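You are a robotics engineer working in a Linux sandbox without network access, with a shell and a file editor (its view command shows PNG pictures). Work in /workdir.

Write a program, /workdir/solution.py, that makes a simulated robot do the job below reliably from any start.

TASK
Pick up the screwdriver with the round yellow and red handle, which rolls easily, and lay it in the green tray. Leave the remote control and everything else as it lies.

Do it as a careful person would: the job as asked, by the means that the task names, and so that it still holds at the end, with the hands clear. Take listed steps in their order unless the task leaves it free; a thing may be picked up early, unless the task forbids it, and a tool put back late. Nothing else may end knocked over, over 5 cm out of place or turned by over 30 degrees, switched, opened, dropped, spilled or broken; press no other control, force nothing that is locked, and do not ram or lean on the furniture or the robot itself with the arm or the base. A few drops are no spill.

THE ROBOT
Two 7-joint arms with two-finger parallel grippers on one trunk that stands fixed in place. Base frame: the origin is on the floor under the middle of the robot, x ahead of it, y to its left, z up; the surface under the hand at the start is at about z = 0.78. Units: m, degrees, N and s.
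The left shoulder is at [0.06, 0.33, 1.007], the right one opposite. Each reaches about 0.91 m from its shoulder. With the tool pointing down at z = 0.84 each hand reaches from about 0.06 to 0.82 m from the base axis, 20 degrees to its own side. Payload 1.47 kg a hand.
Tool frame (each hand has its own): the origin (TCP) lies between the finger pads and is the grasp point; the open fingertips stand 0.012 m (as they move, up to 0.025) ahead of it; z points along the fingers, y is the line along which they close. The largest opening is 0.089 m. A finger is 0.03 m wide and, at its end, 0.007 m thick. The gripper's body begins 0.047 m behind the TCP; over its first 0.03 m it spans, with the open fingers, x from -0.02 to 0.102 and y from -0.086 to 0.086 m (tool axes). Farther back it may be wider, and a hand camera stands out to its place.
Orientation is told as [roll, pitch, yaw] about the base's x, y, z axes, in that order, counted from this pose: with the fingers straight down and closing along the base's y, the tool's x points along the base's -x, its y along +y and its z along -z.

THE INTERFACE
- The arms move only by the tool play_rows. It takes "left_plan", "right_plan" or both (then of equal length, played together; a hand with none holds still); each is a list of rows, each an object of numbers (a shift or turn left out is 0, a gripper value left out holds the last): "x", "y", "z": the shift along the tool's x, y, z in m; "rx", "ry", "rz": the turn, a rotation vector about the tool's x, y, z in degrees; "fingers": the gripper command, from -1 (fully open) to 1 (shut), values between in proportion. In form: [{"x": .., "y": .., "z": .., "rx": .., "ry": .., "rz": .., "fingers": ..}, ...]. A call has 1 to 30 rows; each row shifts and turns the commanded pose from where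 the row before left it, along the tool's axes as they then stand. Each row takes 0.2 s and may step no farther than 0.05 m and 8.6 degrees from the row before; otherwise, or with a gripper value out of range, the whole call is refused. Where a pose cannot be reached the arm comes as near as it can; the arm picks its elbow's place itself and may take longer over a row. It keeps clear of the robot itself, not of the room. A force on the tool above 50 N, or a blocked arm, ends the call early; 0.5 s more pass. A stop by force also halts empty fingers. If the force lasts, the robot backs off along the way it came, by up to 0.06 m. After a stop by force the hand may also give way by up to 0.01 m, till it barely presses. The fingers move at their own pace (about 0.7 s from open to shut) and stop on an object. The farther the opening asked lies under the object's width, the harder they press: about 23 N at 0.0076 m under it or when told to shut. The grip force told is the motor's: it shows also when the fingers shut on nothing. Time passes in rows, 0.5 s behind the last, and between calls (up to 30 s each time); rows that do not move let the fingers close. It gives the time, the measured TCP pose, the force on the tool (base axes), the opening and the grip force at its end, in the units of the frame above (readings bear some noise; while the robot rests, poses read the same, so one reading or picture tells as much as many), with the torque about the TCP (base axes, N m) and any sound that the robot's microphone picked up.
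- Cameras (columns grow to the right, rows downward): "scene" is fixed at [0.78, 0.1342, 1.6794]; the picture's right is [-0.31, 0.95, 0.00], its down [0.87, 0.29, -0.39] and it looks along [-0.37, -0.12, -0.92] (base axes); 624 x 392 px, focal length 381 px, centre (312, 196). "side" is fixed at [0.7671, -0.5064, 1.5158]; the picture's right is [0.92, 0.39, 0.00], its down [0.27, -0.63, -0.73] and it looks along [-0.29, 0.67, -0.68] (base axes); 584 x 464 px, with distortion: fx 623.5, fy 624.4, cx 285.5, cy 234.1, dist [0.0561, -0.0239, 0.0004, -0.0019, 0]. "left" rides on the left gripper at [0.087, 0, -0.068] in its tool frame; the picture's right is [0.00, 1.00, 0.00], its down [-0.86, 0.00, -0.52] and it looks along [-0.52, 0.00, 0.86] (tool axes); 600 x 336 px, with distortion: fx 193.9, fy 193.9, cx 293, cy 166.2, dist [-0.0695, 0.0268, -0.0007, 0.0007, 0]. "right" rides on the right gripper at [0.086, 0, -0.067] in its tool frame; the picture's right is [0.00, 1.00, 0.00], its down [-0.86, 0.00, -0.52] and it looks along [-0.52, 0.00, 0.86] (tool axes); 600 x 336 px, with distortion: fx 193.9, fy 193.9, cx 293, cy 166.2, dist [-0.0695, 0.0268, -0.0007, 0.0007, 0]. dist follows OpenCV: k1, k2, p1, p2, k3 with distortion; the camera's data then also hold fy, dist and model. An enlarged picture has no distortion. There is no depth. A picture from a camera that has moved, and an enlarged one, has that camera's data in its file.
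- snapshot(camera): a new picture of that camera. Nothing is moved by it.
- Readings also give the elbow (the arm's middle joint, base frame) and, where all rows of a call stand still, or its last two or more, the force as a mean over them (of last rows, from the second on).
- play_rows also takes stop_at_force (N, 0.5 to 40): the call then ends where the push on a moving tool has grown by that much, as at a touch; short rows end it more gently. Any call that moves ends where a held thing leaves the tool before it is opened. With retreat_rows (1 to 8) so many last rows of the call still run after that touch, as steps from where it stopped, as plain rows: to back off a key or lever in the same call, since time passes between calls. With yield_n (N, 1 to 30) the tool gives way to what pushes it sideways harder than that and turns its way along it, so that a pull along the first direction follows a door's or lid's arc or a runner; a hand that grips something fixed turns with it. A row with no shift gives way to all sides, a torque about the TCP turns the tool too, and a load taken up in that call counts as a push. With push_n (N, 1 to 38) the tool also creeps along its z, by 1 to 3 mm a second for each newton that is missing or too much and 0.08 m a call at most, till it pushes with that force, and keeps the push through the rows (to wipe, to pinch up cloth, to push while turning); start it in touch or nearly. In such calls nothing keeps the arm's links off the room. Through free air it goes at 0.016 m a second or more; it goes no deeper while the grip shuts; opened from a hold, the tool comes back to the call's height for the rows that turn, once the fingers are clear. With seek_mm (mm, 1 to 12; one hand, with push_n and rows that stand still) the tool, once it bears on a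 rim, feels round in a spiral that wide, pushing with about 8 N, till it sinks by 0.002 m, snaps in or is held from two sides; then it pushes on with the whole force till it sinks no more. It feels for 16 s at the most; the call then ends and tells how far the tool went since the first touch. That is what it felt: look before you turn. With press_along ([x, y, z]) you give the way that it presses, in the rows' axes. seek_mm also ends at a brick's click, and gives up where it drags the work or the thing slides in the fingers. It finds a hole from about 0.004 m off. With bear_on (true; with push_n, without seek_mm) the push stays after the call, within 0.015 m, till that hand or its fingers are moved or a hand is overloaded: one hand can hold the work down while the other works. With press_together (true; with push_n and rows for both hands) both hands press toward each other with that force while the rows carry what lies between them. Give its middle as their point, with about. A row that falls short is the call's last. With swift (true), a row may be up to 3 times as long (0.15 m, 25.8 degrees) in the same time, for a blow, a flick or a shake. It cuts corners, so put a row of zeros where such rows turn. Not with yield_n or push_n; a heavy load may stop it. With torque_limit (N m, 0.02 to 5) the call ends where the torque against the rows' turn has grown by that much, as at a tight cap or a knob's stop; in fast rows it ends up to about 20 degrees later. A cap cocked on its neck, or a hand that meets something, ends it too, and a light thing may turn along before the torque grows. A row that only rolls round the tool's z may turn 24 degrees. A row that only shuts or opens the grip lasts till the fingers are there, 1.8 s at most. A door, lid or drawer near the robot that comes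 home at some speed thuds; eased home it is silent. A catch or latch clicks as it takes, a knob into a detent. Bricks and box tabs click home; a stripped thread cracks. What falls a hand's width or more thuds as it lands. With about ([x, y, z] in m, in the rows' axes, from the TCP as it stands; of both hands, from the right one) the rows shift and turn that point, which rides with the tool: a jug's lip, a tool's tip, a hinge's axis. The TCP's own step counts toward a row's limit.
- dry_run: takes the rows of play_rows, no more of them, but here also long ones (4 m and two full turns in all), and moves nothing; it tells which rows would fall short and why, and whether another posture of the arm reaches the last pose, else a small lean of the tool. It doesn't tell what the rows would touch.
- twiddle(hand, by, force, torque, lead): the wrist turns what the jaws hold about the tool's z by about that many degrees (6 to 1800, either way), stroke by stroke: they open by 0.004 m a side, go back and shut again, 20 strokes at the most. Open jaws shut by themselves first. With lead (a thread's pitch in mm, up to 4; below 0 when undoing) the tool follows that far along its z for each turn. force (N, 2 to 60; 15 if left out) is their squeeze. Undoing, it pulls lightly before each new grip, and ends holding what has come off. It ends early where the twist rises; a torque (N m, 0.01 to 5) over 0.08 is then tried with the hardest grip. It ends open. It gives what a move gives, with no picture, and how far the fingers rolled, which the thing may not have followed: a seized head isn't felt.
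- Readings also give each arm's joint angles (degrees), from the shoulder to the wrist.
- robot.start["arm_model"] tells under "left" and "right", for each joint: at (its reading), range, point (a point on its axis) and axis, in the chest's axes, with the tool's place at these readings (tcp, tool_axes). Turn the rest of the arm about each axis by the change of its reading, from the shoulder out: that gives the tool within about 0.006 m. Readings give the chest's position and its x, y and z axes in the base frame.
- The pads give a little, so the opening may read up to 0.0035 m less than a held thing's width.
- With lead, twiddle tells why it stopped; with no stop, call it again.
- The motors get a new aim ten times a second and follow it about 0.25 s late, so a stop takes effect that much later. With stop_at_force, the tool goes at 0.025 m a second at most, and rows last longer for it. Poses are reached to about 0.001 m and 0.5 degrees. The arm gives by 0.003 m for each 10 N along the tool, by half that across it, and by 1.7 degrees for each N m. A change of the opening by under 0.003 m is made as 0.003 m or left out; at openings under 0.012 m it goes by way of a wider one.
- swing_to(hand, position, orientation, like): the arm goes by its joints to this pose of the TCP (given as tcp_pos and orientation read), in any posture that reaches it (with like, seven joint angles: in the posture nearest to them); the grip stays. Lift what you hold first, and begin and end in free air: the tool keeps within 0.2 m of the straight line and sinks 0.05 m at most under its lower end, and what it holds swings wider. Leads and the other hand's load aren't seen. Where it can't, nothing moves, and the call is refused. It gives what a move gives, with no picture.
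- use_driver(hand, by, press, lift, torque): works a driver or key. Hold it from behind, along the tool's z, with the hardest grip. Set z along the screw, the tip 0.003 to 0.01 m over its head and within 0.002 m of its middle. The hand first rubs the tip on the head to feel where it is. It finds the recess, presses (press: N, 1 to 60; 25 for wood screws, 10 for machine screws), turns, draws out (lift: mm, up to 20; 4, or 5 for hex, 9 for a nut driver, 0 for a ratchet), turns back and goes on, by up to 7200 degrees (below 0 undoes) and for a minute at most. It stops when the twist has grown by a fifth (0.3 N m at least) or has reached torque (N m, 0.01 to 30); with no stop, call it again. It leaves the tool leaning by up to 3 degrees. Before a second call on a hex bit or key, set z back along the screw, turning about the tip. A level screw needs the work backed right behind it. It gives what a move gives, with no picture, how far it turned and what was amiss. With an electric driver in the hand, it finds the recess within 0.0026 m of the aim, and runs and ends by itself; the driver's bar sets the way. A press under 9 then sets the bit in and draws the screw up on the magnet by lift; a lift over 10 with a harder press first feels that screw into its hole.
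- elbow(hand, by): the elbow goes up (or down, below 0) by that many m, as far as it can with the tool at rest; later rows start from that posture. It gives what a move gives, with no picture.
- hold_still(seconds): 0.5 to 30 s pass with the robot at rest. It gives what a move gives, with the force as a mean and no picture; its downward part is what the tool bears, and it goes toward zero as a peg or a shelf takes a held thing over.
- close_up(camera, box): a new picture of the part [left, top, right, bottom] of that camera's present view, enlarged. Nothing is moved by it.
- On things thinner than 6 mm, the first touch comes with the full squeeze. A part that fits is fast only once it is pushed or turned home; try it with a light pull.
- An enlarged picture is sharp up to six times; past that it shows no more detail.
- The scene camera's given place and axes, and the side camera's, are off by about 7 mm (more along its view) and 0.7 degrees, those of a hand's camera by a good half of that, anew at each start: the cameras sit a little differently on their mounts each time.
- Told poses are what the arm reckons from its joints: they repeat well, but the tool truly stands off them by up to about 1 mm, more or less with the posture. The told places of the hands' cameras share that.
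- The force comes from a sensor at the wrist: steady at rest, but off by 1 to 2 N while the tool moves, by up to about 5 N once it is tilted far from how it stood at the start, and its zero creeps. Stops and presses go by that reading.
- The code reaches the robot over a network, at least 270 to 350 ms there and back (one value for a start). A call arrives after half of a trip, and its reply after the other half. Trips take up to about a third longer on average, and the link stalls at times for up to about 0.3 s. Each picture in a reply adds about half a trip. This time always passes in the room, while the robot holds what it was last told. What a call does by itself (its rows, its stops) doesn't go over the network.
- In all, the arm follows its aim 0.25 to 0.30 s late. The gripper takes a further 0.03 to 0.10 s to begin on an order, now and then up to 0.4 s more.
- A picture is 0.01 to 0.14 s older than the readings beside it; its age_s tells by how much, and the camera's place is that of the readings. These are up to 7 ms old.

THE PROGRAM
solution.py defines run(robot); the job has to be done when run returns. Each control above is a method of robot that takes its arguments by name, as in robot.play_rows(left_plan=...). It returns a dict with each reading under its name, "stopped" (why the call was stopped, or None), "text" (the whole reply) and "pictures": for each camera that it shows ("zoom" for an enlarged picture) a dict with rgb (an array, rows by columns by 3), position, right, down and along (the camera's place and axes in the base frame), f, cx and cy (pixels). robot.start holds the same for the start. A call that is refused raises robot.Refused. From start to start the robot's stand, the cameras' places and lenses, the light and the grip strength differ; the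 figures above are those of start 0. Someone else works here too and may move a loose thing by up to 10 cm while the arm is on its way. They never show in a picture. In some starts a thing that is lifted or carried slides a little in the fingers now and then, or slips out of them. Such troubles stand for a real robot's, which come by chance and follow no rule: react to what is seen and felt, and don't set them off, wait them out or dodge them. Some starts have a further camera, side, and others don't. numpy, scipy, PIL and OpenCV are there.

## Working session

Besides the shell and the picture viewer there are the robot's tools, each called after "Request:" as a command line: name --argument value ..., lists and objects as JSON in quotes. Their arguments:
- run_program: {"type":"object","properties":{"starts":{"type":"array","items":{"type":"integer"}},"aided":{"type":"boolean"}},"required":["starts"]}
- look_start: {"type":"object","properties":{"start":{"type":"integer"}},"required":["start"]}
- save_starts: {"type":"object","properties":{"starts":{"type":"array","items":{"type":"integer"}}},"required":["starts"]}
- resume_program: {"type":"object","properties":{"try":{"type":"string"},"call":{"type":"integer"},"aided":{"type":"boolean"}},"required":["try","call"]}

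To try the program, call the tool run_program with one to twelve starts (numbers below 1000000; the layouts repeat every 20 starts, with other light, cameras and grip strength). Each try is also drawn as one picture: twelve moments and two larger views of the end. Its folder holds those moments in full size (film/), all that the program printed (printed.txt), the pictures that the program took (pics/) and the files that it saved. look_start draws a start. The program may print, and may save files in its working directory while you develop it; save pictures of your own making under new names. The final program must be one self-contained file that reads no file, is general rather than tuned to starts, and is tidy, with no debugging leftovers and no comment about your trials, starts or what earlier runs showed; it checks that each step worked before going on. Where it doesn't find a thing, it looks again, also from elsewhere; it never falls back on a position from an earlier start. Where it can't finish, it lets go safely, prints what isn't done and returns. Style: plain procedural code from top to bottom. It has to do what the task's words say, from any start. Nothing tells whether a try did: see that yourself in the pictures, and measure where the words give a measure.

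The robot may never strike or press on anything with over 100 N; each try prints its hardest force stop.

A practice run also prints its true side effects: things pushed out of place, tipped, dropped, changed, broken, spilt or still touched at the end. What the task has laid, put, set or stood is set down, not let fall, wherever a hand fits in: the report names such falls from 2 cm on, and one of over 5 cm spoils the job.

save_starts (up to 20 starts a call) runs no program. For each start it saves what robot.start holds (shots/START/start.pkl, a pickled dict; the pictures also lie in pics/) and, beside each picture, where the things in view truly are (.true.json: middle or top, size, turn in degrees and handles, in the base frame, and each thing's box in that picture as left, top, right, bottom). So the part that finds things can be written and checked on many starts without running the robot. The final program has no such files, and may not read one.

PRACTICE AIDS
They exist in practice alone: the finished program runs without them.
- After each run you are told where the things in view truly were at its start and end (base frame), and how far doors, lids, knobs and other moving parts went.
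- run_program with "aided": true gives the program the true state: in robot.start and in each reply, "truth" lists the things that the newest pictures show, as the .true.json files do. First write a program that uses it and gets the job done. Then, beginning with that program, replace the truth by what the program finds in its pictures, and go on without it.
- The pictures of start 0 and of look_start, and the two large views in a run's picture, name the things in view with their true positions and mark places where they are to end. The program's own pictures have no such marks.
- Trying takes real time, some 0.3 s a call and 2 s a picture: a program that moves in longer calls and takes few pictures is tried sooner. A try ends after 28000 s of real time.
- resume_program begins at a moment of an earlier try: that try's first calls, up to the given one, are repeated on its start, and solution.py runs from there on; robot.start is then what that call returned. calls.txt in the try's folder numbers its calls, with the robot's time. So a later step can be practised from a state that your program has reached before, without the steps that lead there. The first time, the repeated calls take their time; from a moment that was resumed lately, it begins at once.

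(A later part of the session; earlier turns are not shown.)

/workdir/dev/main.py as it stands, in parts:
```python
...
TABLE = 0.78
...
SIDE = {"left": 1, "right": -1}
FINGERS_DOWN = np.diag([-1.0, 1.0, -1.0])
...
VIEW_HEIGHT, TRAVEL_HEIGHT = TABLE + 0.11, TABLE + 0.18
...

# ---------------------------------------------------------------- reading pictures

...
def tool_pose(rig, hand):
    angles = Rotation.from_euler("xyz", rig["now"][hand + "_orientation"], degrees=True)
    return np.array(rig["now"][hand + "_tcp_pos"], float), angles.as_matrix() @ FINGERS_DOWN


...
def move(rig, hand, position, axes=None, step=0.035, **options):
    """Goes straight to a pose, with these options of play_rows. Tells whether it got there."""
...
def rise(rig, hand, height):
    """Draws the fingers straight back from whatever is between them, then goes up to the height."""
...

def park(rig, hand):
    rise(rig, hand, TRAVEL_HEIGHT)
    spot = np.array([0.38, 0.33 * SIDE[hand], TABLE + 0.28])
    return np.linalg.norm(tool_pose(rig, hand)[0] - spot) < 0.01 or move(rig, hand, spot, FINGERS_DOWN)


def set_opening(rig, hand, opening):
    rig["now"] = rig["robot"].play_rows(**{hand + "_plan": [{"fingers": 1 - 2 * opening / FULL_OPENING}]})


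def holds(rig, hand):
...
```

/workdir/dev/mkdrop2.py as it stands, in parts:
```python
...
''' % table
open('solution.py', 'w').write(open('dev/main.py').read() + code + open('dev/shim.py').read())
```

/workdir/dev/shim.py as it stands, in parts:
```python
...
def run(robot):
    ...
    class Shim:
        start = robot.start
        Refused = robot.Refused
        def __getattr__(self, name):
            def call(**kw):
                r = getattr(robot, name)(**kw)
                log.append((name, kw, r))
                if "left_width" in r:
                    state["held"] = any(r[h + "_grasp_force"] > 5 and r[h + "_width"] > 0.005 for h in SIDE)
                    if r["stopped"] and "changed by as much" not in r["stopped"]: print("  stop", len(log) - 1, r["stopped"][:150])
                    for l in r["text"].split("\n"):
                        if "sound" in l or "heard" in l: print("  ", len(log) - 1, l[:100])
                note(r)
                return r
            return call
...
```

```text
truly, at the start (base frame, m): yellow and red screwdriver middle [0.688, 0.007, 0.808], turned -75.0 degrees; ready tray top [0.42, -0.05, 0.783], turned 0.0 degrees; remote control middle [0.708, -0.004, 0.788], turned -83.0 degrees; ready tray middle [0.42, -0.05, 0.8], turned 0.0 degrees; mobile phone middle [0.597, -0.126, 0.784], turned 2.0 degrees; spare phone battery middle [0.6, -0.244, 0.782], turned -88.0 degrees; cell tester middle [0.605, 0.265, 0.794], turned -90.0 degrees; cell tester slider middle [0.623, 0.293, 0.807], slid to -0.0 (shut 0.0, open 0.004); remote last key middle [0.627, -0.03, 0.797], slid to -0.0 (shut 0.0, open 0.001); white corner bracket middle [0.595, 0.063, 0.781], turned -90.0 degrees; remote number zero key middle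 [0.625, -0.014, 0.797], slid to -0.0 (shut 0.0, open 0.001); glue spreader middle [0.668, -0.161, 0.786], turned -88.0 degrees; remote number nine key middle [0.638, -0.028, 0.797], slid to -0.0 (shut 0.0, open 0.001); heating plate dial middle [0.586, 0.373, 0.811], turned to 0.0 degrees (shut 0.0, open 270.0); charger start key middle [0.573, -0.363, 0.797], slid to -0.0 (shut 0.0, open 0.002); remote list key middle [0.623, 0.002, 0.797], slid to -0.0 (shut 0.0, open 0.001)
truly, at the end (base frame, m): yellow and red screwdriver middle [0.418, -0.051, 0.794], turned -90.0 degrees; ready tray top [0.42, -0.05, 0.783], turned 0.0 degrees; remote control middle [0.708, -0.004, 0.788], turned -83.0 degrees; heating plate dial middle [0.586, 0.373, 0.811], turned to 0.0 degrees (shut 0.0, open 270.0); charger start key middle [0.573, -0.363, 0.797], slid to -0.0 (shut 0.0, open 0.002); cell tester slider middle [0.623, 0.293, 0.807], slid to -0.0 (shut 0.0, open 0.004); cell tester middle [0.605, 0.265, 0.794], turned -90.0 degrees; spare phone battery middle [0.6, -0.244, 0.782], turned -88.0 degrees; battery charger middle [0.635, -0.335, 0.799], turned -90.0 degrees; heating plate middle [0.66, 0.435, 0.815], turned -90.0 degrees; ready tray middle [0.42, -0.05, 0.8], turned 0.0 degrees; mobile phone middle [0.597, -0.126, 0.784], turned 2.0 degrees; triple-a cell middle [0.678, 0.265, 0.789], turned -90.0 degrees; soldering iron lead middle [0.688, -0.426, 0.788]; triple-a cell middle [0.695, 0.265, 0.789], turned -90.0 degrees; cell dish middle [0.695, 0.265, 0.787], turned -90.0 degrees
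truly, parts that move: cell tester slider slides from 0 (shut) to 4 (open) mm: -0 at the start, -0 to -0 on the way, -0 at the end; remote last key slides from 0 (shut) to 1 (open) mm: -0 at the start, -0 to -0 on the way, -0 at the end; remote number zero key slides from 0 (shut) to 1 (open) mm: -0 at the start, -0 to -0 on the way, -0 at the end; remote number nine key slides from 0 (shut) to 1 (open) mm: -0 at the start, -0 to -0 on the way, -0 at the end; heating plate dial turns from 0 (shut) to 270 (open) degrees: 0 at the start, 0 to 0 on the way, 0 at the end; charger start key slides from 0 (shut) to 2 (open) mm: -0 at the start, -0 to -0 on the way, -0 at the end; remote list key slides from 0 (shut) to 1 (open) mm: -0 at the start, -0 to -0 on the way, -0 at the end; remote number eight key slides from 0 (shut) to 1 (open) mm: -0 at the start, -0 to -0 on the way, -0 at the end
The screwdriver lies in the tray.

start 217: the program ran to its end; ended at 57 s after 44 calls; force stops 0; side effects: none; picture: runs/018_start217/film.png
truly, at the start (base frame, m): yellow and red screwdriver middle [0.638, 0.007, 0.808], turned -75.0 degrees; ready tray top [0.37, -0.05, 0.783], turned 0.0 degrees; remote control middle [0.658, -0.004, 0.788], turned -83.0 degrees; spare phone battery middle [0.55, -0.244, 0.782], turned -88.0 degrees; mobile phone middle [0.547, -0.126, 0.784], turned 2.0 degrees; ready tray middle [0.37, -0.05, 0.8], turned 0.0 degrees; charger start key middle [0.523, -0.363, 0.797], slid to -0.0 (shut 0.0, open 0.002); battery charger middle [0.585, -0.335, 0.799], turned -90.0 degrees; glue spreader middle [0.618, -0.161, 0.786], turned -88.0 degrees; white corner bracket middle [0.545, 0.064, 0.781], turned -90.0 degrees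; remote last key middle [0.577, -0.03, 0.797], slid to -0.0 (shut 0.0, open 0.001); remote number nine key middle [0.588, -0.028, 0.797], slid to -0.0 (shut 0.0, open 0.001); remote number zero key middle [0.575, -0.014, 0.797], slid to -0.0 (shut 0.0, open 0.001); remote number six key middle [0.599, -0.027, 0.797], slid to -0.0 (shut 0.0, open 0.001); remote number eight key middle [0.586, -0.012, 0.797], slid to -0.0 (shut 0.0, open 0.001); remote list key middle [0.573, 0.002, 0.797], slid to -0.0 (shut 0.0, open 0.001)
truly, at the end (base frame, m): yellow and red screwdriver middle [0.37, -0.051, 0.794], turned -90.0 degrees; ready tray top [0.37, -0.05, 0.783], turned 0.0 degrees; remote control middle [0.658, -0.004, 0.788], turned -83.0 degrees; heating plate dial middle [0.536, 0.373, 0.811], turned to 0.0 degrees (shut 0.0, open 270.0); charger start key middle [0.523, -0.363, 0.797], slid to -0.0 (shut 0.0, open 0.002); cell tester slider middle [0.573, 0.293, 0.807], slid to -0.0 (shut 0.0, open 0.004); cell tester middle [0.555, 0.265, 0.794], turned -90.0 degrees; battery charger middle [0.585, -0.335, 0.799], turned -90.0 degrees; spare phone battery middle [0.55, -0.244, 0.782], turned -88.0 degrees; heating plate middle [0.61, 0.435, 0.815], turned -90.0 degrees; triple-a cell middle [0.628, 0.265, 0.789], turned -90.0 degrees; mobile phone middle [0.547, -0.126, 0.784], turned 2.0 degrees; triple-a cell middle [0.645, 0.265, 0.789], turned -90.0 degrees; soldering iron lead middle [0.638, -0.426, 0.788]; cell dish middle [0.645, 0.265, 0.787], turned -90.0 degrees; ready tray middle [0.37, -0.05, 0.8], turned 0.0 degrees
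truly, parts that move: charger start key slides from 0 (shut) to 2 (open) mm: -0 at the start, -0 to -0 on the way, -0 at the end; remote last key slides from 0 (shut) to 1 (open) mm: -0 at the start, -0 to -0 on the way, -0 at the end; remote number nine key slides from 0 (shut) to 1 (open) mm: -0 at the start, -0 to -0 on the way, -0 at the end; remote number zero key slides from 0 (shut) to 1 (open) mm: -0 at the start, -0 to -0 on the way, -0 at the end; remote number six key slides from 0 (shut) to 1 (open) mm: -0 at the start, -0 to -0 on the way, -0 at the end; remote number eight key slides from 0 (shut) to 1 (open) mm: -0 at the start, -0 to -0 on the way, -0 at the end; remote list key slides from 0 (shut) to 1 (open) mm: -0 at the start, -0 to -0 on the way, -0 at the end; heating plate dial turns from 0 (shut) to 270 (open) degrees: 0 at the start, 0 to 0 on the way, 0 at the end
The screwdriver lies in the tray.
```

View /workdir/runs/018_start215/film.png

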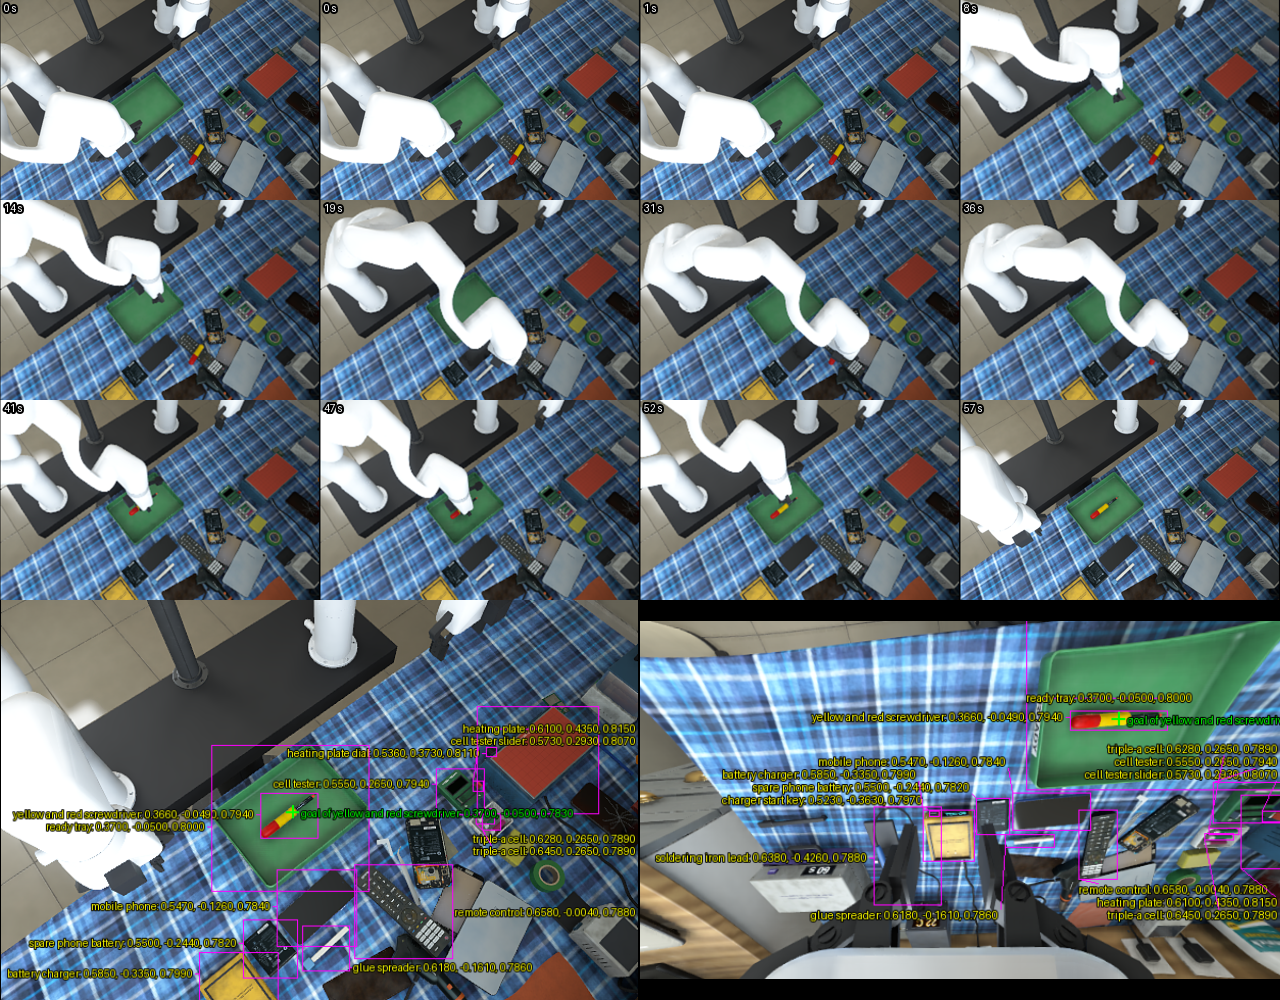

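```bash
cd /workdir; tail -6 runs/018_start215/calls.txt; cat > solution.py <<'E'
def run(robot):
    print(robot.start["text"][:1500])
    print(robot.hold_still(seconds=1)["right_tcp_pos"])
E
```

```text
39 49.6 s play_rows
40 51.3 s play_rows
41 51.7 s snapshot
42 52.3 s close_up
43 52.9 s snapshot
44 56.6 s play_rows
```

Request:
resume_program --try "018_start215" --call 44

```text
start 215: the program ran to its end; ended at 59 s after 1 calls; force stops 0; side effects: none; picture: runs/019_start215/film.png
truly, at the start (base frame, m): yellow and red screwdriver middle [0.638, 0.007, 0.808], turned -75.0 degrees; ready tray top [0.37, -0.05, 0.783], turned 0.0 degrees; remote control middle [0.658, -0.004, 0.788], turned -83.0 degrees; spare phone battery middle [0.55, -0.244, 0.782], turned -88.0 degrees; mobile phone middle [0.547, -0.126, 0.784], turned 2.0 degrees; charger start key middle [0.523, -0.363, 0.797], slid to -0.0 (shut 0.0, open 0.002); battery charger middle [0.585, -0.335, 0.799], turned -90.0 degrees; glue spreader middle [0.618, -0.161, 0.786], turned -88.0 degrees; ready tray middle [0.37, -0.05, 0.8], turned 0.0 degrees; remote last key middle [0.577, -0.03, 0.797], slid to -0.0 (shut 0.0, open 0.001); remote number nine key middle [0.588, -0.028, 0.797], slid to -0.0 (shut 0.0, open 0.001); remote number six key middle [0.599, -0.027, 0.797], slid to -0.0 (shut 0.0, open 0.001); remote number zero key middle [0.575, -0.014, 0.797], slid to -0.0 (shut 0.0, open 0.001); remote number eight key middle [0.586, -0.012, 0.797], slid to -0.0 (shut 0.0, open 0.001); remote number three key middle [0.61, -0.026, 0.797], slid to -0.0 (shut 0.0, open 0.001); remote number five key middle [0.597, -0.011, 0.797], slid to -0.0 (shut 0.0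, open 0.001)
truly, at the end (base frame, m): yellow and red screwdriver middle [0.366, -0.049, 0.794], turned -90.0 degrees; ready tray top [0.37, -0.05, 0.783], turned 0.0 degrees; remote control middle [0.658, -0.004, 0.788], turned -83.0 degrees; heating plate dial middle [0.536, 0.373, 0.811], turned to 0.0 degrees (shut 0.0, open 270.0); charger start key middle [0.523, -0.363, 0.797], slid to -0.0 (shut 0.0, open 0.002); cell tester slider middle [0.573, 0.293, 0.807], slid to -0.0 (shut 0.0, open 0.004); cell tester middle [0.555, 0.265, 0.794], turned -90.0 degrees; spare phone battery middle [0.55, -0.244, 0.782], turned -88.0 degrees; battery charger middle [0.585, -0.335, 0.799], turned -90.0 degrees; heating plate middle [0.61, 0.435, 0.815], turned -90.0 degrees; mobile phone middle [0.547, -0.126, 0.784], turned 2.0 degrees; triple-a cell middle [0.628, 0.265, 0.789], turned -90.0 degrees; ready tray middle [0.37, -0.05, 0.8], turned 0.0 degrees; triple-a cell middle [0.645, 0.265, 0.789], turned -90.0 degrees; glue spreader middle [0.618, -0.161, 0.786], turned -88.0 degrees; soldering iron lead middle [0.638, -0.426, 0.788]
truly, parts that move: charger start key slides from 0 (shut) to 2 (open) mm: -0 at the start, -0 to -0 on the way, -0 at the end; remote last key slides from 0 (shut) to 1 (open) mm: -0 at the start, -0 to -0 on the way, -0 at the end; remote number nine key slides from 0 (shut) to 1 (open) mm: -0 at the start, -0 to -0 on the way, -0 at the end; remote number six key slides from 0 (shut) to 1 (open) mm: -0 at the start, -0 to -0 on the way, -0 at the end; remote number zero key slides from 0 (shut) to 1 (open) mm: -0 at the start, -0 to -0 on the way, -0 at the end; remote number eight key slides from 0 (shut) to 1 (open) mm: -0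 at the start, -0 to -0 on the way, -0 at the end; remote number three key slides from 0 (shut) to 1 (open) mm: -0 at the start, -0 to -0 on the way, -0 at the end; remote number five key slides from 0 (shut) to 1 (open) mm: -0 at the start, -0 to -0 on the way, -0 at the end
time_s: 56.6
left_tcp_pos: [0.3797, 0.3301, 1.0598]
left_orientation: [0.0, 0.0, -0.2]
left_force: [0.1, -0.1, 0.4]
left_moment: [0.02, 0.01, 0.0]
left_width: 0.0887
left_grasp_force: 0.0
left_joint angles: [50.8, -41.3, -35.6, 129.2, -22.6, 86.6, -156.3]
left_elbow: [-0.018, 0.4742, 1.2551]
right_tcp_pos: [0.3795, -0.3153, 1.0553]
right_orientation: [-0.4, 0.2, -4.7]
right_force: [0.1, 0.3, 0.2]
right_moment: [-0.04, 0.02, -0.01]
right_width: 0.0375
right_grasp_force: 0.1
right_joint angles: [175.4, 31.2, -174.3, 130.9, 2.6, 80.4, -175.5]
right_elbow: [-0.0461, -0.3161, 1.285]
right hand out of reach, approached as far as the arm can: row 13 (row 13: joint 1, 3, 7 at its end (1 is at the shoulder); short by 0.014 m and 5.0 degrees)
right joints allow a turn about the tool's z of: [360.0, 0.0]
chest position: [-0.0001, -0.0, 1.007]
chest axes: [[1.0, 0.0, 0.0], [0.0, 1.0, 0.0], [0.0, 0.0, 1.0]]
[0.3794, -0.315, 1.0555]
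```

```bash
cd /workdir && cp dev/main.py solution.py; cat > dev/t19.py <<'E'
import pickle, glob, numpy as np, re
n=0; worst=[]
for run in sorted(glob.glob('runs/00[5-9]*')+glob.glob('runs/01[0-7]*')):
    try: log=pickle.load(open(run+'/log.pkl','rb'))
    except Exception: continue
    n+=1
    rows=[l for l in log if l[0]=='play_rows']
    if n==1: print(log[0][2]['arm_model']['right']['range'])
    if 'arm_model' not in log[0][2]: continue
    mx=np.zeros(7); msgs=[]
    for i,l in enumerate(rows):
        h='left' if 'left_plan' in l[1] else 'right'
        q=np.abs(l[2][h+'_joint angles'])
        if i<len(rows)-1: mx=np.maximum(mx,q)
        for t in l[2]['text'].split('\n'):
            if 'out of reach' in t: msgs.append((i-len(rows),l[2][h+'_tcp_pos'],t[t.index('('):][:90]))
    worst.append(mx)
    if msgs: print(run[5:],len(msgs),msgs[0],msgs[-1][0])
W=np.array(worst); print(n); print(np.percentile(W,[50,90,100],axis=0).round())
E
python dev/t19.py
```

```text
[[-175.0, 175.0], [-116.0, 118.0], [-175.0, 175.0], [-3.0, 181.0], [-175.0, 175.0], [-95.0, 178.0], [-175.0, 175.0]]
011_start9 18 (-80, [0.6741, 0.0088, 0.8708], '(row 3: the arm is stretched; short by 0.018 m and 4.0 degrees)') -3
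58
[[ 80.  61.  44. 133.  26.  86. 165.]
 [168.  65. 128. 142.  44.  95. 167.]
 [176.  73. 132. 153.  46.  97. 167.]]
```

```bash
cd /workdir && python - <<'E'
s=open('dev/main.py').read()
old=s[s.index('def park('):s.index('def set_opening')]
new='''def park(rig, hand):
    """Takes the hand up and to its own side. Tells whether it is out of the way."""
    rise(rig, hand, TRAVEL_HEIGHT)
    spot = np.array([0.38, 0.33 * SIDE[hand], TABLE + 0.28])
    if np.linalg.norm(tool_pose(rig, hand)[0] - spot) > 0.02:
        move(rig, hand, spot, FINGERS_DOWN)
    return np.linalg.norm(tool_pose(rig, hand)[0] - spot) < 0.12


'''
s=s.replace(old,new)
open('dev/main.py','w').write(s)
import pickle, numpy as np
st=pickle.load(open('shots/19/start.pkl','rb'))
am={h:{'point':np.array(st['arm_model'][h]['point']).tolist()} for h in ('left','right')}
shim=open('dev/shim.py').read().replace("        start = robot.start\n","        start = dict(robot.start, arm_model=%r, pictures=dict.fromkeys(%r))\n"%(am,list(st['pictures'])))
shim=shim.replace('if "sound" in l or','if "out of reach" in l or "sound" in l or').replace('l[:100]','l[:170]')
open('solution.py','w').write(s+shim)
E
```

```text
(no output)
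```

Request:
resume_program --try "018_start215" --call 44 --aided true

```text
start 215: the program ran to its end; ended at 108 s after 42 calls; force stops 0; side effects: none; picture: runs/020_start215/film.png
truly, at the start (base frame, m): yellow and red screwdriver middle [0.638, 0.007, 0.808], turned -75.0 degrees; ready tray top [0.37, -0.05, 0.783], turned 0.0 degrees; remote control middle [0.658, -0.004, 0.788], turned -83.0 degrees; spare phone battery middle [0.55, -0.244, 0.782], turned -88.0 degrees; mobile phone middle [0.547, -0.126, 0.784], turned 2.0 degrees; charger start key middle [0.523, -0.363, 0.797], slid to -0.0 (shut 0.0, open 0.002); battery charger middle [0.585, -0.335, 0.799], turned -90.0 degrees; glue spreader middle [0.618, -0.161, 0.786], turned -88.0 degrees; ready tray middle [0.37, -0.05, 0.8], turned 0.0 degrees; remote last key middle [0.577, -0.03, 0.797], slid to -0.0 (shut 0.0, open 0.001); remote number nine key middle [0.588, -0.028, 0.797], slid to -0.0 (shut 0.0, open 0.001); remote number six key middle [0.599, -0.027, 0.797], slid to -0.0 (shut 0.0, open 0.001); remote number zero key middle [0.575, -0.014, 0.797], slid to -0.0 (shut 0.0, open 0.001); remote number eight key middle [0.586, -0.012, 0.797], slid to -0.0 (shut 0.0, open 0.001); remote number three key middle [0.61, -0.026, 0.797], slid to -0.0 (shut 0.0, open 0.001); remote number five key middle [0.597, -0.011, 0.797], slid to -0.0 (shut 0.0, open 0.001)
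truly, at the end (base frame, m): yellow and red screwdriver middle [0.365, -0.048, 0.794], turned -90.0 degrees; ready tray top [0.37, -0.05, 0.783], turned 0.0 degrees; remote control middle [0.658, -0.004, 0.788], turned -83.0 degrees; heating plate dial middle [0.536, 0.373, 0.811], turned to 0.0 degrees (shut 0.0, open 270.0); charger start key middle [0.523, -0.363, 0.797], slid to -0.0 (shut 0.0, open 0.002); cell tester slider middle [0.573, 0.293, 0.807], slid to -0.0 (shut 0.0, open 0.004); battery charger middle [0.585, -0.335, 0.799], turned -90.0 degrees; cell tester middle [0.555, 0.265, 0.794], turned -90.0 degrees; spare phone battery middle [0.55, -0.244, 0.782], turned -88.0 degrees; heating plate middle [0.61, 0.435, 0.815], turned -90.0 degrees; triple-a cell middle [0.628, 0.265, 0.789], turned -90.0 degrees; mobile phone middle [0.547, -0.126, 0.784], turned 2.0 degrees; ready tray middle [0.37, -0.05, 0.8], turned 0.0 degrees; soldering iron lead middle [0.638, -0.426, 0.788]; triple-a cell middle [0.645, 0.265, 0.789], turned -90.0 degrees; cell dish middle [0.645, 0.265, 0.787], turned -90.0 degrees
truly, parts that move: charger start key slides from 0 (shut) to 2 (open) mm: -0 at the start, -0 to -0 on the way, -0 at the end; remote last key slides from 0 (shut) to 1 (open) mm: -0 at the start, -0 to -0 on the way, -0 at the end; remote number nine key slides from 0 (shut) to 1 (open) mm: -0 at the start, -0 to -0 on the way, -0 at the end; remote number six key slides from 0 (shut) to 1 (open) mm: -0 at the start, -0 to -0 on the way, -0 at the end; remote number zero key slides from 0 (shut) to 1 (open) mm: -0 at the start, -0 to -0 on the way, -0 at the end; remote number eight key slides from 0 (shut) to 1 (open) mm: -0 at the start, -0 to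 -0 on the way, -0 at the end; remote number three key slides from 0 (shut) to 1 (open) mm: -0 at the start, -0 to -0 on the way, -0 at the end; remote number five key slides from 0 (shut) to 1 (open) mm: -0 at the start, -0 to -0 on the way, -0 at the end
survey_tray [ 0.366 -0.048] [0.25  0.194]
calibrate_camera right [ 2.2 -0.9 -8.2]
fit_handle [ 0.3652 -0.0779  0.795 ] pitch -0.1 err [-1.1  0.4  1. ]
pick_up True z 0.8131 w 0.0208
lay_in_tray True [0.3652, -0.0646, 0.8149] w 0.0208
   55 right hand out of reach, approached as far as the arm can: row 13 (row 13: joint 1, 3, 7 at its end (1 is at the shoulder); short by 0.009 m and 6.0 degrees)
The screwdriver lies in the tray.
```

```bash
cd /workdir && cp dev/main.py solution.py && cp dev/main.py dev/main_v7.py && python -c "import ast;ast.parse(open('solution.py').read())" && grep -nE "truth|pickle|open\(|print\(|practice|start [0-9]" solution.py; md5sum solution.py dev/main.py
```

```text
602:    print(f"Not done: {undone}." if undone else "The screwdriver lies in the tray.")
09093832fc526837e41f6b1630eda0fb  solution.py
09093832fc526837e41f6b1630eda0fb  dev/main.py
```

Request:
run_program --starts '[320,321,322,323,324,325,326,327,338,339,355,356]'

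```text
start 320: the program ran to its end; ended at 53 s after 43 calls; force stops 0; side effects: none; picture: runs/021_start320/film.png
truly, at the start (base frame, m): yellow and red screwdriver middle [0.688, 0.057, 0.808], turned -75.0 degrees; ready tray top [0.42, 0.0, 0.783], turned 0.0 degrees; remote control middle [0.708, 0.046, 0.788], turned -83.0 degrees; ready tray middle [0.42, 0.0, 0.8], turned 0.0 degrees; mobile phone middle [0.597, -0.076, 0.784], turned 2.0 degrees; spare phone battery middle [0.6, -0.194, 0.782], turned -88.0 degrees; remote last key middle [0.627, 0.02, 0.797], slid to -0.0 (shut 0.0, open 0.001); glue spreader middle [0.668, -0.111, 0.786], turned -88.0 degrees; charger start key middle [0.573, -0.313, 0.797], slid to -0.0 (shut 0.0, open 0.002); remote number zero key middle [0.625, 0.036, 0.797], slid to -0.0 (shut 0.0, open 0.001); remote number nine key middle [0.638, 0.022, 0.797], slid to -0.0 (shut 0.0, open 0.001); remote list key middle [0.623, 0.052, 0.797], slid to -0.0 (shut 0.0, open 0.001); remote number eight key middle [0.636, 0.038, 0.797], slid to -0.0 (shut 0.0, open 0.001); remote number six key middle [0.649, 0.023, 0.797], slid to -0.0 (shut 0.0, open 0.001); battery charger middle [0.635, -0.285, 0.799], turned -90.0 degrees; remote number seven key middle [0.634, 0.053, 0.797], slid to -0.0 (shut 0.0, open 0.001)
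truly, at the end (base frame, m): yellow and red screwdriver middle [0.417, -0.002, 0.794], turned -90.0 degrees; ready tray top [0.42, 0.0, 0.783], turned 0.0 degrees; remote control middle [0.708, 0.046, 0.788], turned -83.0 degrees; charger start key middle [0.573, -0.313, 0.797], slid to -0.0 (shut 0.0, open 0.002); heating plate dial middle [0.586, 0.423, 0.811], turned to 0.0 degrees (shut 0.0, open 270.0); cell tester slider middle [0.623, 0.343, 0.807], slid to -0.0 (shut 0.0, open 0.004); cell tester middle [0.605, 0.315, 0.794], turned -90.0 degrees; battery charger middle [0.635, -0.285, 0.799], turned -90.0 degrees; spare phone battery middle [0.6, -0.194, 0.782], turned -88.0 degrees; heating plate middle [0.66, 0.485, 0.815], turned -90.0 degrees; triple-a cell middle [0.678, 0.315, 0.789], turned -90.0 degrees; white corner bracket middle [0.595, 0.113, 0.781], turned -90.0 degrees; phone battery middle [0.646, 0.176, 0.786], turned -125.0 degrees; soldering iron lead middle [0.688, -0.376, 0.788]; soldering iron middle [0.724, -0.435, 0.821], turned 90.0 degrees; triple-a cell middle [0.695, 0.315, 0.789], turned -90.0 degrees
truly, parts that move: remote last key slides from 0 (shut) to 1 (open) mm: -0 at the start, -0 to -0 on the way, -0 at the end; charger start key slides from 0 (shut) to 2 (open) mm: -0 at the start, -0 to -0 on the way, -0 at the end; remote number zero key slides from 0 (shut) to 1 (open) mm: -0 at the start, -0 to -0 on the way, -0 at the end; remote number nine key slides from 0 (shut) to 1 (open) mm: -0 at the start, -0 to -0 on the way, -0 at the end; remote list key slides from 0 (shut) to 1 (open) mm: -0 at the start, -0 to -0 on the way, -0 at the end; remote number eight key slides from 0 (shut) to 1 (open) mm: -0 at the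 start, -0 to -0 on the way, -0 at the end; remote number six key slides from 0 (shut) to 1 (open) mm: -0 at the start, -0 to -0 on the way, -0 at the end; remote number seven key slides from 0 (shut) to 1 (open) mm: -0 at the start, -0 to -0 on the way, -0 at the end
The screwdriver lies in the tray.

start 321: the program ran to its end; ended at 58 s after 44 calls; force stops 0; side effects: none; picture: runs/021_start321/film.png
truly, at the start (base frame, m): yellow and red screwdriver middle [0.688, 0.007, 0.808], turned -75.0 degrees; ready tray top [0.42, -0.05, 0.783], turned 0.0 degrees; remote control middle [0.708, -0.004, 0.788], turned -83.0 degrees; white corner bracket middle [0.595, 0.063, 0.781], turned -90.0 degrees; ready tray middle [0.42, -0.05, 0.8], turned 0.0 degrees; cell tester middle [0.605, 0.265, 0.794], turned -90.0 degrees; phone battery middle [0.646, 0.126, 0.786], turned -125.0 degrees; charger start key middle [0.573, -0.363, 0.797], slid to -0.0 (shut 0.0, open 0.002); spare phone battery middle [0.6, -0.244, 0.782], turned -88.0 degrees; cell tester slider middle [0.623, 0.293, 0.807], slid to -0.0 (shut 0.0, open 0.004); remote list key middle [0.623, 0.002, 0.797], slid to -0.0 (shut 0.0, open 0.001); remote number seven key middle [0.634, 0.003, 0.797], slid to -0.0 (shut 0.0, open 0.001); opened phone middle [0.657, 0.119, 0.786], turned -125.0 degrees; mobile phone middle [0.597, -0.126, 0.784], turned 2.0 degrees; remote number zero key middle [0.625, -0.014, 0.797], slid to -0.0 (shut 0.0, open 0.001); steel shield plate middle [0.667, 0.156, 0.78], turned -90.0 degrees
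truly, at the end (base frame, m): yellow and red screwdriver middle [0.416, -0.052, 0.794], turned -90.0 degrees; ready tray top [0.42, -0.05, 0.783], turned 0.0 degrees; remote control middle [0.708, -0.004, 0.788], turned -83.0 degrees; heating plate dial middle [0.586, 0.373, 0.811], turned to 0.0 degrees (shut 0.0, open 270.0); charger start key middle [0.573, -0.363, 0.797], slid to -0.0 (shut 0.0, open 0.002); cell tester slider middle [0.623, 0.293, 0.807], slid to -0.0 (shut 0.0, open 0.004); cell tester middle [0.605, 0.265, 0.794], turned -90.0 degrees; spare phone battery middle [0.6, -0.244, 0.782], turned -88.0 degrees; battery charger middle [0.635, -0.335, 0.799], turned -90.0 degrees; heating plate middle [0.66, 0.435, 0.815], turned -90.0 degrees; ready tray middle [0.42, -0.05, 0.8], turned 0.0 degrees; mobile phone middle [0.597, -0.126, 0.784], turned 2.0 degrees; triple-a cell middle [0.678, 0.265, 0.789], turned -90.0 degrees; triple-a cell middle [0.695, 0.265, 0.789], turned -90.0 degrees; soldering iron lead middle [0.688, -0.426, 0.788]; cell dish middle [0.695, 0.265, 0.787], turned -90.0 degrees
truly, parts that move: charger start key slides from 0 (shut) to 2 (open) mm: -0 at the start, -0 to -0 on the way, -0 at the end; cell tester slider slides from 0 (shut) to 4 (open) mm: -0 at the start, -0 to -0 on the way, -0 at the end; remote list key slides from 0 (shut) to 1 (open) mm: -0 at the start, -0 to -0 on the way, -0 at the end; remote number seven key slides from 0 (shut) to 1 (open) mm: -0 at the start, -0 to -0 on the way, -0 at the end; remote number zero key slides from 0 (shut) to 1 (open) mm: -0 at the start, -0 to -0 on the way, -0 at the end; heating plate dial turns from 0 (shut) to 270 (open) degrees: 0 at the start, 0 to 0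 on the way, 0 at the end; remote last key slides from 0 (shut) to 1 (open) mm: -0 at the start, -0 to -0 on the way, -0 at the end; remote number nine key slides from 0 (shut) to 1 (open) mm: -0 at the start, -0 to -0 on the way, -0 at the end
The screwdriver lies in the tray.

start 322: the program ran to its end; ended at 54 s after 44 calls; force stops 0; side effects: none; picture: runs/021_start322/film.png
truly, at the start (base frame, m): yellow and red screwdriver middle [0.638, 0.007, 0.808], turned -75.0 degrees; ready tray top [0.37, -0.05, 0.783], turned 0.0 degrees; remote control middle [0.658, -0.004, 0.788], turned -83.0 degrees; cell tester middle [0.555, 0.265, 0.794], turned -90.0 degrees; cell tester slider middle [0.573, 0.293, 0.807], slid to -0.0 (shut 0.0, open 0.004); heating plate dial middle [0.536, 0.373, 0.811], turned to 0.0 degrees (shut 0.0, open 270.0); white corner bracket middle [0.545, 0.064, 0.781], turned -90.0 degrees; phone battery middle [0.596, 0.126, 0.786], turned -125.0 degrees; mobile phone middle [0.547, -0.126, 0.784], turned 2.0 degrees; ready tray middle [0.37, -0.05, 0.8], turned 0.0 degrees; spare phone battery middle [0.55, -0.244, 0.782], turned -88.0 degrees; steel shield plate middle [0.617, 0.156, 0.78], turned -90.0 degrees; triple-a cell middle [0.628, 0.265, 0.789], turned -90.0 degrees; opened phone middle [0.607, 0.119, 0.786], turned -125.0 degrees; charger start key middle [0.523, -0.363, 0.797], slid to -0.0 (shut 0.0, open 0.002); triple-a cell middle [0.645, 0.265, 0.789], turned -90.0 degrees
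truly, at the end (base frame, m): yellow and red screwdriver middle [0.372, -0.044, 0.794], turned -90.0 degrees; ready tray top [0.37, -0.05, 0.783], turned 0.0 degrees; remote control middle [0.658, -0.004, 0.788], turned -83.0 degrees; heating plate dial middle [0.536, 0.373, 0.811], turned to 0.0 degrees (shut 0.0, open 270.0); charger start key middle [0.523, -0.363, 0.797], slid to -0.0 (shut 0.0, open 0.002); cell tester slider middle [0.573, 0.293, 0.807], slid to -0.0 (shut 0.0, open 0.004); cell tester middle [0.555, 0.265, 0.794], turned -90.0 degrees; battery charger middle [0.585, -0.335, 0.799], turned -90.0 degrees; spare phone battery middle [0.55, -0.244, 0.782], turned -88.0 degrees; heating plate middle [0.61, 0.435, 0.815], turned -90.0 degrees; triple-a cell middle [0.628, 0.265, 0.789], turned -90.0 degrees; mobile phone middle [0.547, -0.126, 0.784], turned 2.0 degrees; triple-a cell middle [0.645, 0.265, 0.789], turned -90.0 degrees; soldering iron lead middle [0.638, -0.426, 0.788]; cell dish middle [0.645, 0.265, 0.787], turned -90.0 degrees; ready tray middle [0.37, -0.05, 0.8], turned 0.0 degrees
truly, parts that move: cell tester slider slides from 0 (shut) to 4 (open) mm: -0 at the start, -0 to -0 on the way, -0 at the end; heating plate dial turns from 0 (shut) to 270 (open) degrees: 0 at the start, 0 to 0 on the way, 0 at the end; charger start key slides from 0 (shut) to 2 (open) mm: -0 at the start, -0 to -0 on the way, -0 at the end; remote last key slides from 0 (shut) to 1 (open) mm: -0 at the start, -0 to -0 on the way, -0 at the end; remote number nine key slides from 0 (shut) to 1 (open) mm: -0 at the start, -0 to -0 on the way, -0 at the end; remote number zero key slides from 0 (shut) to 1 (open) mm: -0 at the start, -0 to -0 on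 the way, -0 at the end; remote list key slides from 0 (shut) to 1 (open) mm: -0 at the start, -0 to -0 on the way, -0 at the end; remote number seven key slides from 0 (shut) to 1 (open) mm: -0 at the start, -0 to -0 on the way, -0 at the end
The screwdriver lies in the tray.

start 323: the program ran to its end; ended at 51 s after 43 calls; force stops 0; side effects: none; picture: runs/021_start323/film.png
truly, at the start (base frame, m): yellow and red screwdriver middle [0.688, 0.057, 0.808], turned -75.0 degrees; ready tray top [0.42, 0.0, 0.783], turned 0.0 degrees; remote control middle [0.708, 0.046, 0.788], turned -83.0 degrees; ready tray middle [0.42, 0.0, 0.8], turned 0.0 degrees; mobile phone middle [0.597, -0.076, 0.784], turned 2.0 degrees; spare phone battery middle [0.6, -0.194, 0.782], turned -88.0 degrees; charger start key middle [0.573, -0.313, 0.797], slid to -0.0 (shut 0.0, open 0.002); battery charger middle [0.635, -0.285, 0.799], turned -90.0 degrees; glue spreader middle [0.668, -0.111, 0.786], turned -88.0 degrees; remote last key middle [0.627, 0.02, 0.797], slid to -0.0 (shut 0.0, open 0.001); remote number nine key middle [0.638, 0.022, 0.797], slid to -0.0 (shut 0.0, open 0.001); remote number zero key middle [0.625, 0.036, 0.797], slid to -0.0 (shut 0.0, open 0.001); remote number eight key middle [0.636, 0.038, 0.797], slid to -0.0 (shut 0.0, open 0.001); remote number six key middle [0.649, 0.023, 0.797], slid to -0.0 (shut 0.0, open 0.001); remote list key middle [0.623, 0.052, 0.797], slid to -0.0 (shut 0.0, open 0.001); cell tester middle [0.605, 0.315, 0.794], turned -90.0 degrees
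truly, at the end (base frame, m): yellow and red screwdriver middle [0.421, -0.001, 0.794], turned -90.0 degrees; ready tray top [0.42, 0.0, 0.783], turned 0.0 degrees; remote control middle [0.708, 0.046, 0.788], turned -83.0 degrees; charger start key middle [0.573, -0.313, 0.797], slid to -0.0 (shut 0.0, open 0.002); heating plate dial middle [0.586, 0.423, 0.811], turned to 0.0 degrees (shut 0.0, open 270.0); cell tester slider middle [0.623, 0.343, 0.807], slid to -0.0 (shut 0.0, open 0.004); cell tester middle [0.605, 0.315, 0.794], turned -90.0 degrees; battery charger middle [0.635, -0.285, 0.799], turned -90.0 degrees; spare phone battery middle [0.6, -0.194, 0.782], turned -88.0 degrees; heating plate middle [0.66, 0.485, 0.815], turned -90.0 degrees; triple-a cell middle [0.678, 0.315, 0.789], turned -90.0 degrees; white corner bracket middle [0.595, 0.113, 0.781], turned -90.0 degrees; phone battery middle [0.646, 0.176, 0.786], turned -125.0 degrees; soldering iron lead middle [0.688, -0.376, 0.788]; soldering iron middle [0.724, -0.435, 0.821], turned 90.0 degrees; triple-a cell middle [0.695, 0.315, 0.789], turned -90.0 degrees
truly, parts that move: charger start key slides from 0 (shut) to 2 (open) mm: -0 at the start, -0 to -0 on the way, -0 at the end; remote last key slides from 0 (shut) to 1 (open) mm: -0 at the start, -0 to -0 on the way, -0 at the end; remote number nine key slides from 0 (shut) to 1 (open) mm: -0 at the start, -0 to -0 on the way, -0 at the end; remote number zero key slides from 0 (shut) to 1 (open) mm: -0 at the start, -0 to -0 on the way, -0 at the end; remote number eight key slides from 0 (shut) to 1 (open) mm: -0 at the start, -0 to -0 on the way, -0 at the end; remote number six key slides from 0 (shut) to 1 (open) mm: -0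 at the start, -0 to -0 on the way, -0 at the end; remote list key slides from 0 (shut) to 1 (open) mm: -0 at the start, -0 to -0 on the way, -0 at the end; cell tester slider slides from 0 (shut) to 4 (open) mm: -0 at the start, -0 to -0 on the way, -0 at the end
The screwdriver lies in the tray.

start 324: the program ran to its end; ended at 54 s after 44 calls; force stops 0; side effects: none; picture: runs/021_start324/film.png
truly, at the start (base frame, m): yellow and red screwdriver middle [0.688, 0.007, 0.808], turned -75.0 degrees; ready tray top [0.42, -0.05, 0.783], turned 0.0 degrees; remote control middle [0.708, -0.004, 0.788], turned -83.0 degrees; spare phone battery middle [0.6, -0.244, 0.782], turned -88.0 degrees; charger start key middle [0.573, -0.363, 0.797], slid to -0.0 (shut 0.0, open 0.002); mobile phone middle [0.597, -0.126, 0.784], turned 2.0 degrees; battery charger middle [0.635, -0.335, 0.799], turned -90.0 degrees; ready tray middle [0.42, -0.05, 0.8], turned 0.0 degrees; glue spreader middle [0.668, -0.161, 0.786], turned -88.0 degrees; cell tester middle [0.605, 0.265, 0.794], turned -90.0 degrees; white corner bracket middle [0.595, 0.064, 0.781], turned -90.0 degrees; cell tester slider middle [0.623, 0.294, 0.807], slid to -0.0 (shut 0.0, open 0.004); remote last key middle [0.627, -0.03, 0.797], slid to -0.0 (shut 0.0, open 0.001); phone battery middle [0.645, 0.126, 0.786], turned -125.0 degrees; remote number nine key middle [0.638, -0.028, 0.797], slid to -0.0 (shut 0.0, open 0.001); remote number zero key middle [0.625, -0.014, 0.797], slid to -0.0 (shut 0.0, open 0.001)
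truly, at the end (base frame, m): yellow and red screwdriver middle [0.419, -0.046, 0.794], turned -90.0 degrees; ready tray top [0.42, -0.05, 0.783], turned 0.0 degrees; remote control middle [0.708, -0.004, 0.788], turned -83.0 degrees; heating plate dial middle [0.586, 0.373, 0.811], turned to 0.0 degrees (shut 0.0, open 270.0); charger start key middle [0.573, -0.363, 0.797], slid to -0.0 (shut 0.0, open 0.002); cell tester slider middle [0.623, 0.294, 0.807], slid to -0.0 (shut 0.0, open 0.004); cell tester middle [0.605, 0.265, 0.794], turned -90.0 degrees; spare phone battery middle [0.6, -0.244, 0.782], turned -88.0 degrees; battery charger middle [0.635, -0.335, 0.799], turned -90.0 degrees; heating plate middle [0.66, 0.435, 0.815], turned -90.0 degrees; ready tray middle [0.42, -0.05, 0.8], turned 0.0 degrees; mobile phone middle [0.597, -0.126, 0.784], turned 2.0 degrees; triple-a cell middle [0.678, 0.265, 0.789], turned -90.0 degrees; triple-a cell middle [0.695, 0.265, 0.789], turned -90.0 degrees; soldering iron lead middle [0.688, -0.426, 0.788]; cell dish middle [0.695, 0.265, 0.787], turned -90.0 degrees
truly, parts that move: charger start key slides from 0 (shut) to 2 (open) mm: -0 at the start, -0 to -0 on the way, -0 at the end; cell tester slider slides from 0 (shut) to 4 (open) mm: -0 at the start, -0 to -0 on the way, -0 at the end; remote last key slides from 0 (shut) to 1 (open) mm: -0 at the start, -0 to -0 on the way, -0 at the end; remote number nine key slides from 0 (shut) to 1 (open) mm: -0 at the start, -0 to -0 on the way, -0 at the end; remote number zero key slides from 0 (shut) to 1 (open) mm: -0 at the start, -0 to -0 on the way, -0 at the end; heating plate dial turns from 0 (shut) to 270 (open) degrees: 0 at the start, 0 to 0 on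 the way, 0 at the end; remote number six key slides from 0 (shut) to 1 (open) mm: -0 at the start, -0 to -0 on the way, -0 at the end; remote number eight key slides from 0 (shut) to 1 (open) mm: -0 at the start, -0 to -0 on the way, -0 at the end
The screwdriver lies in the tray.

start 325: the program ran to its end; ended at 53 s after 43 calls; force stops 0; side effects: none; picture: runs/021_start325/film.png
truly, at the start (base frame, m): yellow and red screwdriver middle [0.638, 0.007, 0.808], turned -75.0 degrees; ready tray top [0.37, -0.05, 0.783], turned 0.0 degrees; remote control middle [0.658, -0.004, 0.788], turned -83.0 degrees; white corner bracket middle [0.545, 0.064, 0.781], turned -90.0 degrees; phone battery middle [0.596, 0.126, 0.786], turned -125.0 degrees; cell tester middle [0.555, 0.265, 0.794], turned -90.0 degrees; cell tester slider middle [0.573, 0.293, 0.807], slid to -0.0 (shut 0.0, open 0.004); spare phone battery middle [0.55, -0.244, 0.782], turned -88.0 degrees; mobile phone middle [0.547, -0.126, 0.784], turned 2.0 degrees; ready tray middle [0.37, -0.05, 0.8], turned 0.0 degrees; opened phone middle [0.607, 0.119, 0.786], turned -125.0 degrees; remote list key middle [0.573, 0.002, 0.797], slid to -0.0 (shut 0.0, open 0.001); remote number seven key middle [0.584, 0.003, 0.797], slid to -0.0 (shut 0.0, open 0.001); steel shield plate middle [0.617, 0.156, 0.78], turned -90.0 degrees; remote number zero key middle [0.575, -0.014, 0.797], slid to -0.0 (shut 0.0, open 0.001); remote number four key middle [0.596, 0.005, 0.797], slid to -0.0 (shut 0.0, open 0.001)
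truly, at the end (base frame, m): yellow and red screwdriver middle [0.368, -0.047, 0.794], turned -90.0 degrees; ready tray top [0.37, -0.05, 0.783], turned 0.0 degrees; remote control middle [0.658, -0.004, 0.788], turned -83.0 degrees; heating plate dial middle [0.536, 0.373, 0.811], turned to 0.0 degrees (shut 0.0, open 270.0); charger start key middle [0.523, -0.363, 0.797], slid to -0.0 (shut 0.0, open 0.002); cell tester slider middle [0.573, 0.293, 0.807], slid to -0.0 (shut 0.0, open 0.004); cell tester middle [0.555, 0.265, 0.794], turned -90.0 degrees; battery charger middle [0.585, -0.335, 0.799], turned -90.0 degrees; spare phone battery middle [0.55, -0.244, 0.782], turned -88.0 degrees; heating plate middle [0.61, 0.435, 0.815], turned -90.0 degrees; triple-a cell middle [0.628, 0.265, 0.789], turned -90.0 degrees; mobile phone middle [0.547, -0.126, 0.784], turned 2.0 degrees; triple-a cell middle [0.645, 0.265, 0.789], turned -90.0 degrees; soldering iron lead middle [0.638, -0.426, 0.788]; cell dish middle [0.645, 0.265, 0.787], turned -90.0 degrees; ready tray middle [0.37, -0.05, 0.8], turned 0.0 degrees
truly, parts that move: cell tester slider slides from 0 (shut) to 4 (open) mm: -0 at the start, -0 to -0 on the way, -0 at the end; remote list key slides from 0 (shut) to 1 (open) mm: -0 at the start, -0 to -0 on the way, -0 at the end; remote number seven key slides from 0 (shut) to 1 (open) mm: -0 at the start, -0 to -0 on the way, -0 at the end; remote number zero key slides from 0 (shut) to 1 (open) mm: -0 at the start, -0 to -0 on the way, -0 at the end; remote number four key slides from 0 (shut) to 1 (open) mm: -0 at the start, -0 to -0 on the way, -0 at the end; heating plate dial turns from 0 (shut) to 270 (open) degrees: 0 at the start, 0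 to 0 on the way, 0 at the end; charger start key slides from 0 (shut) to 2 (open) mm: -0 at the start, -0 to -0 on the way, -0 at the end; remote last key slides from 0 (shut) to 1 (open) mm: -0 at the start, -0 to -0 on the way, -0 at the end
The screwdriver lies in the tray.

start 326: the program ran to its end; ended at 53 s after 42 calls; force stops 0; side effects: none; picture: runs/021_start326/film.png
truly, at the start (base frame, m): yellow and red screwdriver middle [0.688, 0.057, 0.808], turned -75.0 degrees; ready tray top [0.42, 0.0, 0.783], turned 0.0 degrees; remote control middle [0.708, 0.046, 0.788], turned -83.0 degrees; ready tray middle [0.42, 0.0, 0.8], turned 0.0 degrees; cell tester middle [0.605, 0.315, 0.794], turned -90.0 degrees; white corner bracket middle [0.595, 0.113, 0.781], turned -90.0 degrees; cell tester slider middle [0.623, 0.343, 0.807], slid to -0.0 (shut 0.0, open 0.004); mobile phone middle [0.597, -0.076, 0.784], turned 2.0 degrees; heating plate dial middle [0.586, 0.423, 0.811], turned to 0.0 degrees (shut 0.0, open 270.0); phone battery middle [0.646, 0.176, 0.786], turned -125.0 degrees; spare phone battery middle [0.6, -0.194, 0.782], turned -88.0 degrees; remote list key middle [0.623, 0.052, 0.797], slid to -0.0 (shut 0.0, open 0.001); opened phone middle [0.657, 0.169, 0.786], turned -125.0 degrees; steel shield plate middle [0.667, 0.206, 0.78], turned -90.0 degrees; remote number seven key middle [0.634, 0.053, 0.797], slid to -0.0 (shut 0.0, open 0.001); charger start key middle [0.573, -0.313, 0.797], slid to -0.0 (shut 0.0, open 0.002)
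truly, at the end (base frame, m): yellow and red screwdriver middle [0.421, 0.001, 0.794], turned -90.0 degrees; ready tray top [0.42, 0.0, 0.783], turned 0.0 degrees; remote control middle [0.708, 0.046, 0.788], turned -83.0 degrees; charger start key middle [0.573, -0.313, 0.797], slid to -0.0 (shut 0.0, open 0.002); heating plate dial middle [0.586, 0.423, 0.811], turned to 0.0 degrees (shut 0.0, open 270.0); cell tester slider middle [0.623, 0.343, 0.807], slid to -0.0 (shut 0.0, open 0.004); cell tester middle [0.605, 0.315, 0.794], turned -90.0 degrees; battery charger middle [0.635, -0.285, 0.799], turned -90.0 degrees; spare phone battery middle [0.6, -0.194, 0.782], turned -88.0 degrees; heating plate middle [0.66, 0.485, 0.815], turned -90.0 degrees; triple-a cell middle [0.678, 0.315, 0.789], turned -90.0 degrees; white corner bracket middle [0.595, 0.113, 0.781], turned -90.0 degrees; phone battery middle [0.646, 0.176, 0.786], turned -125.0 degrees; soldering iron lead middle [0.688, -0.376, 0.788]; soldering iron middle [0.724, -0.435, 0.821], turned 90.0 degrees; triple-a cell middle [0.695, 0.315, 0.789], turned -90.0 degrees
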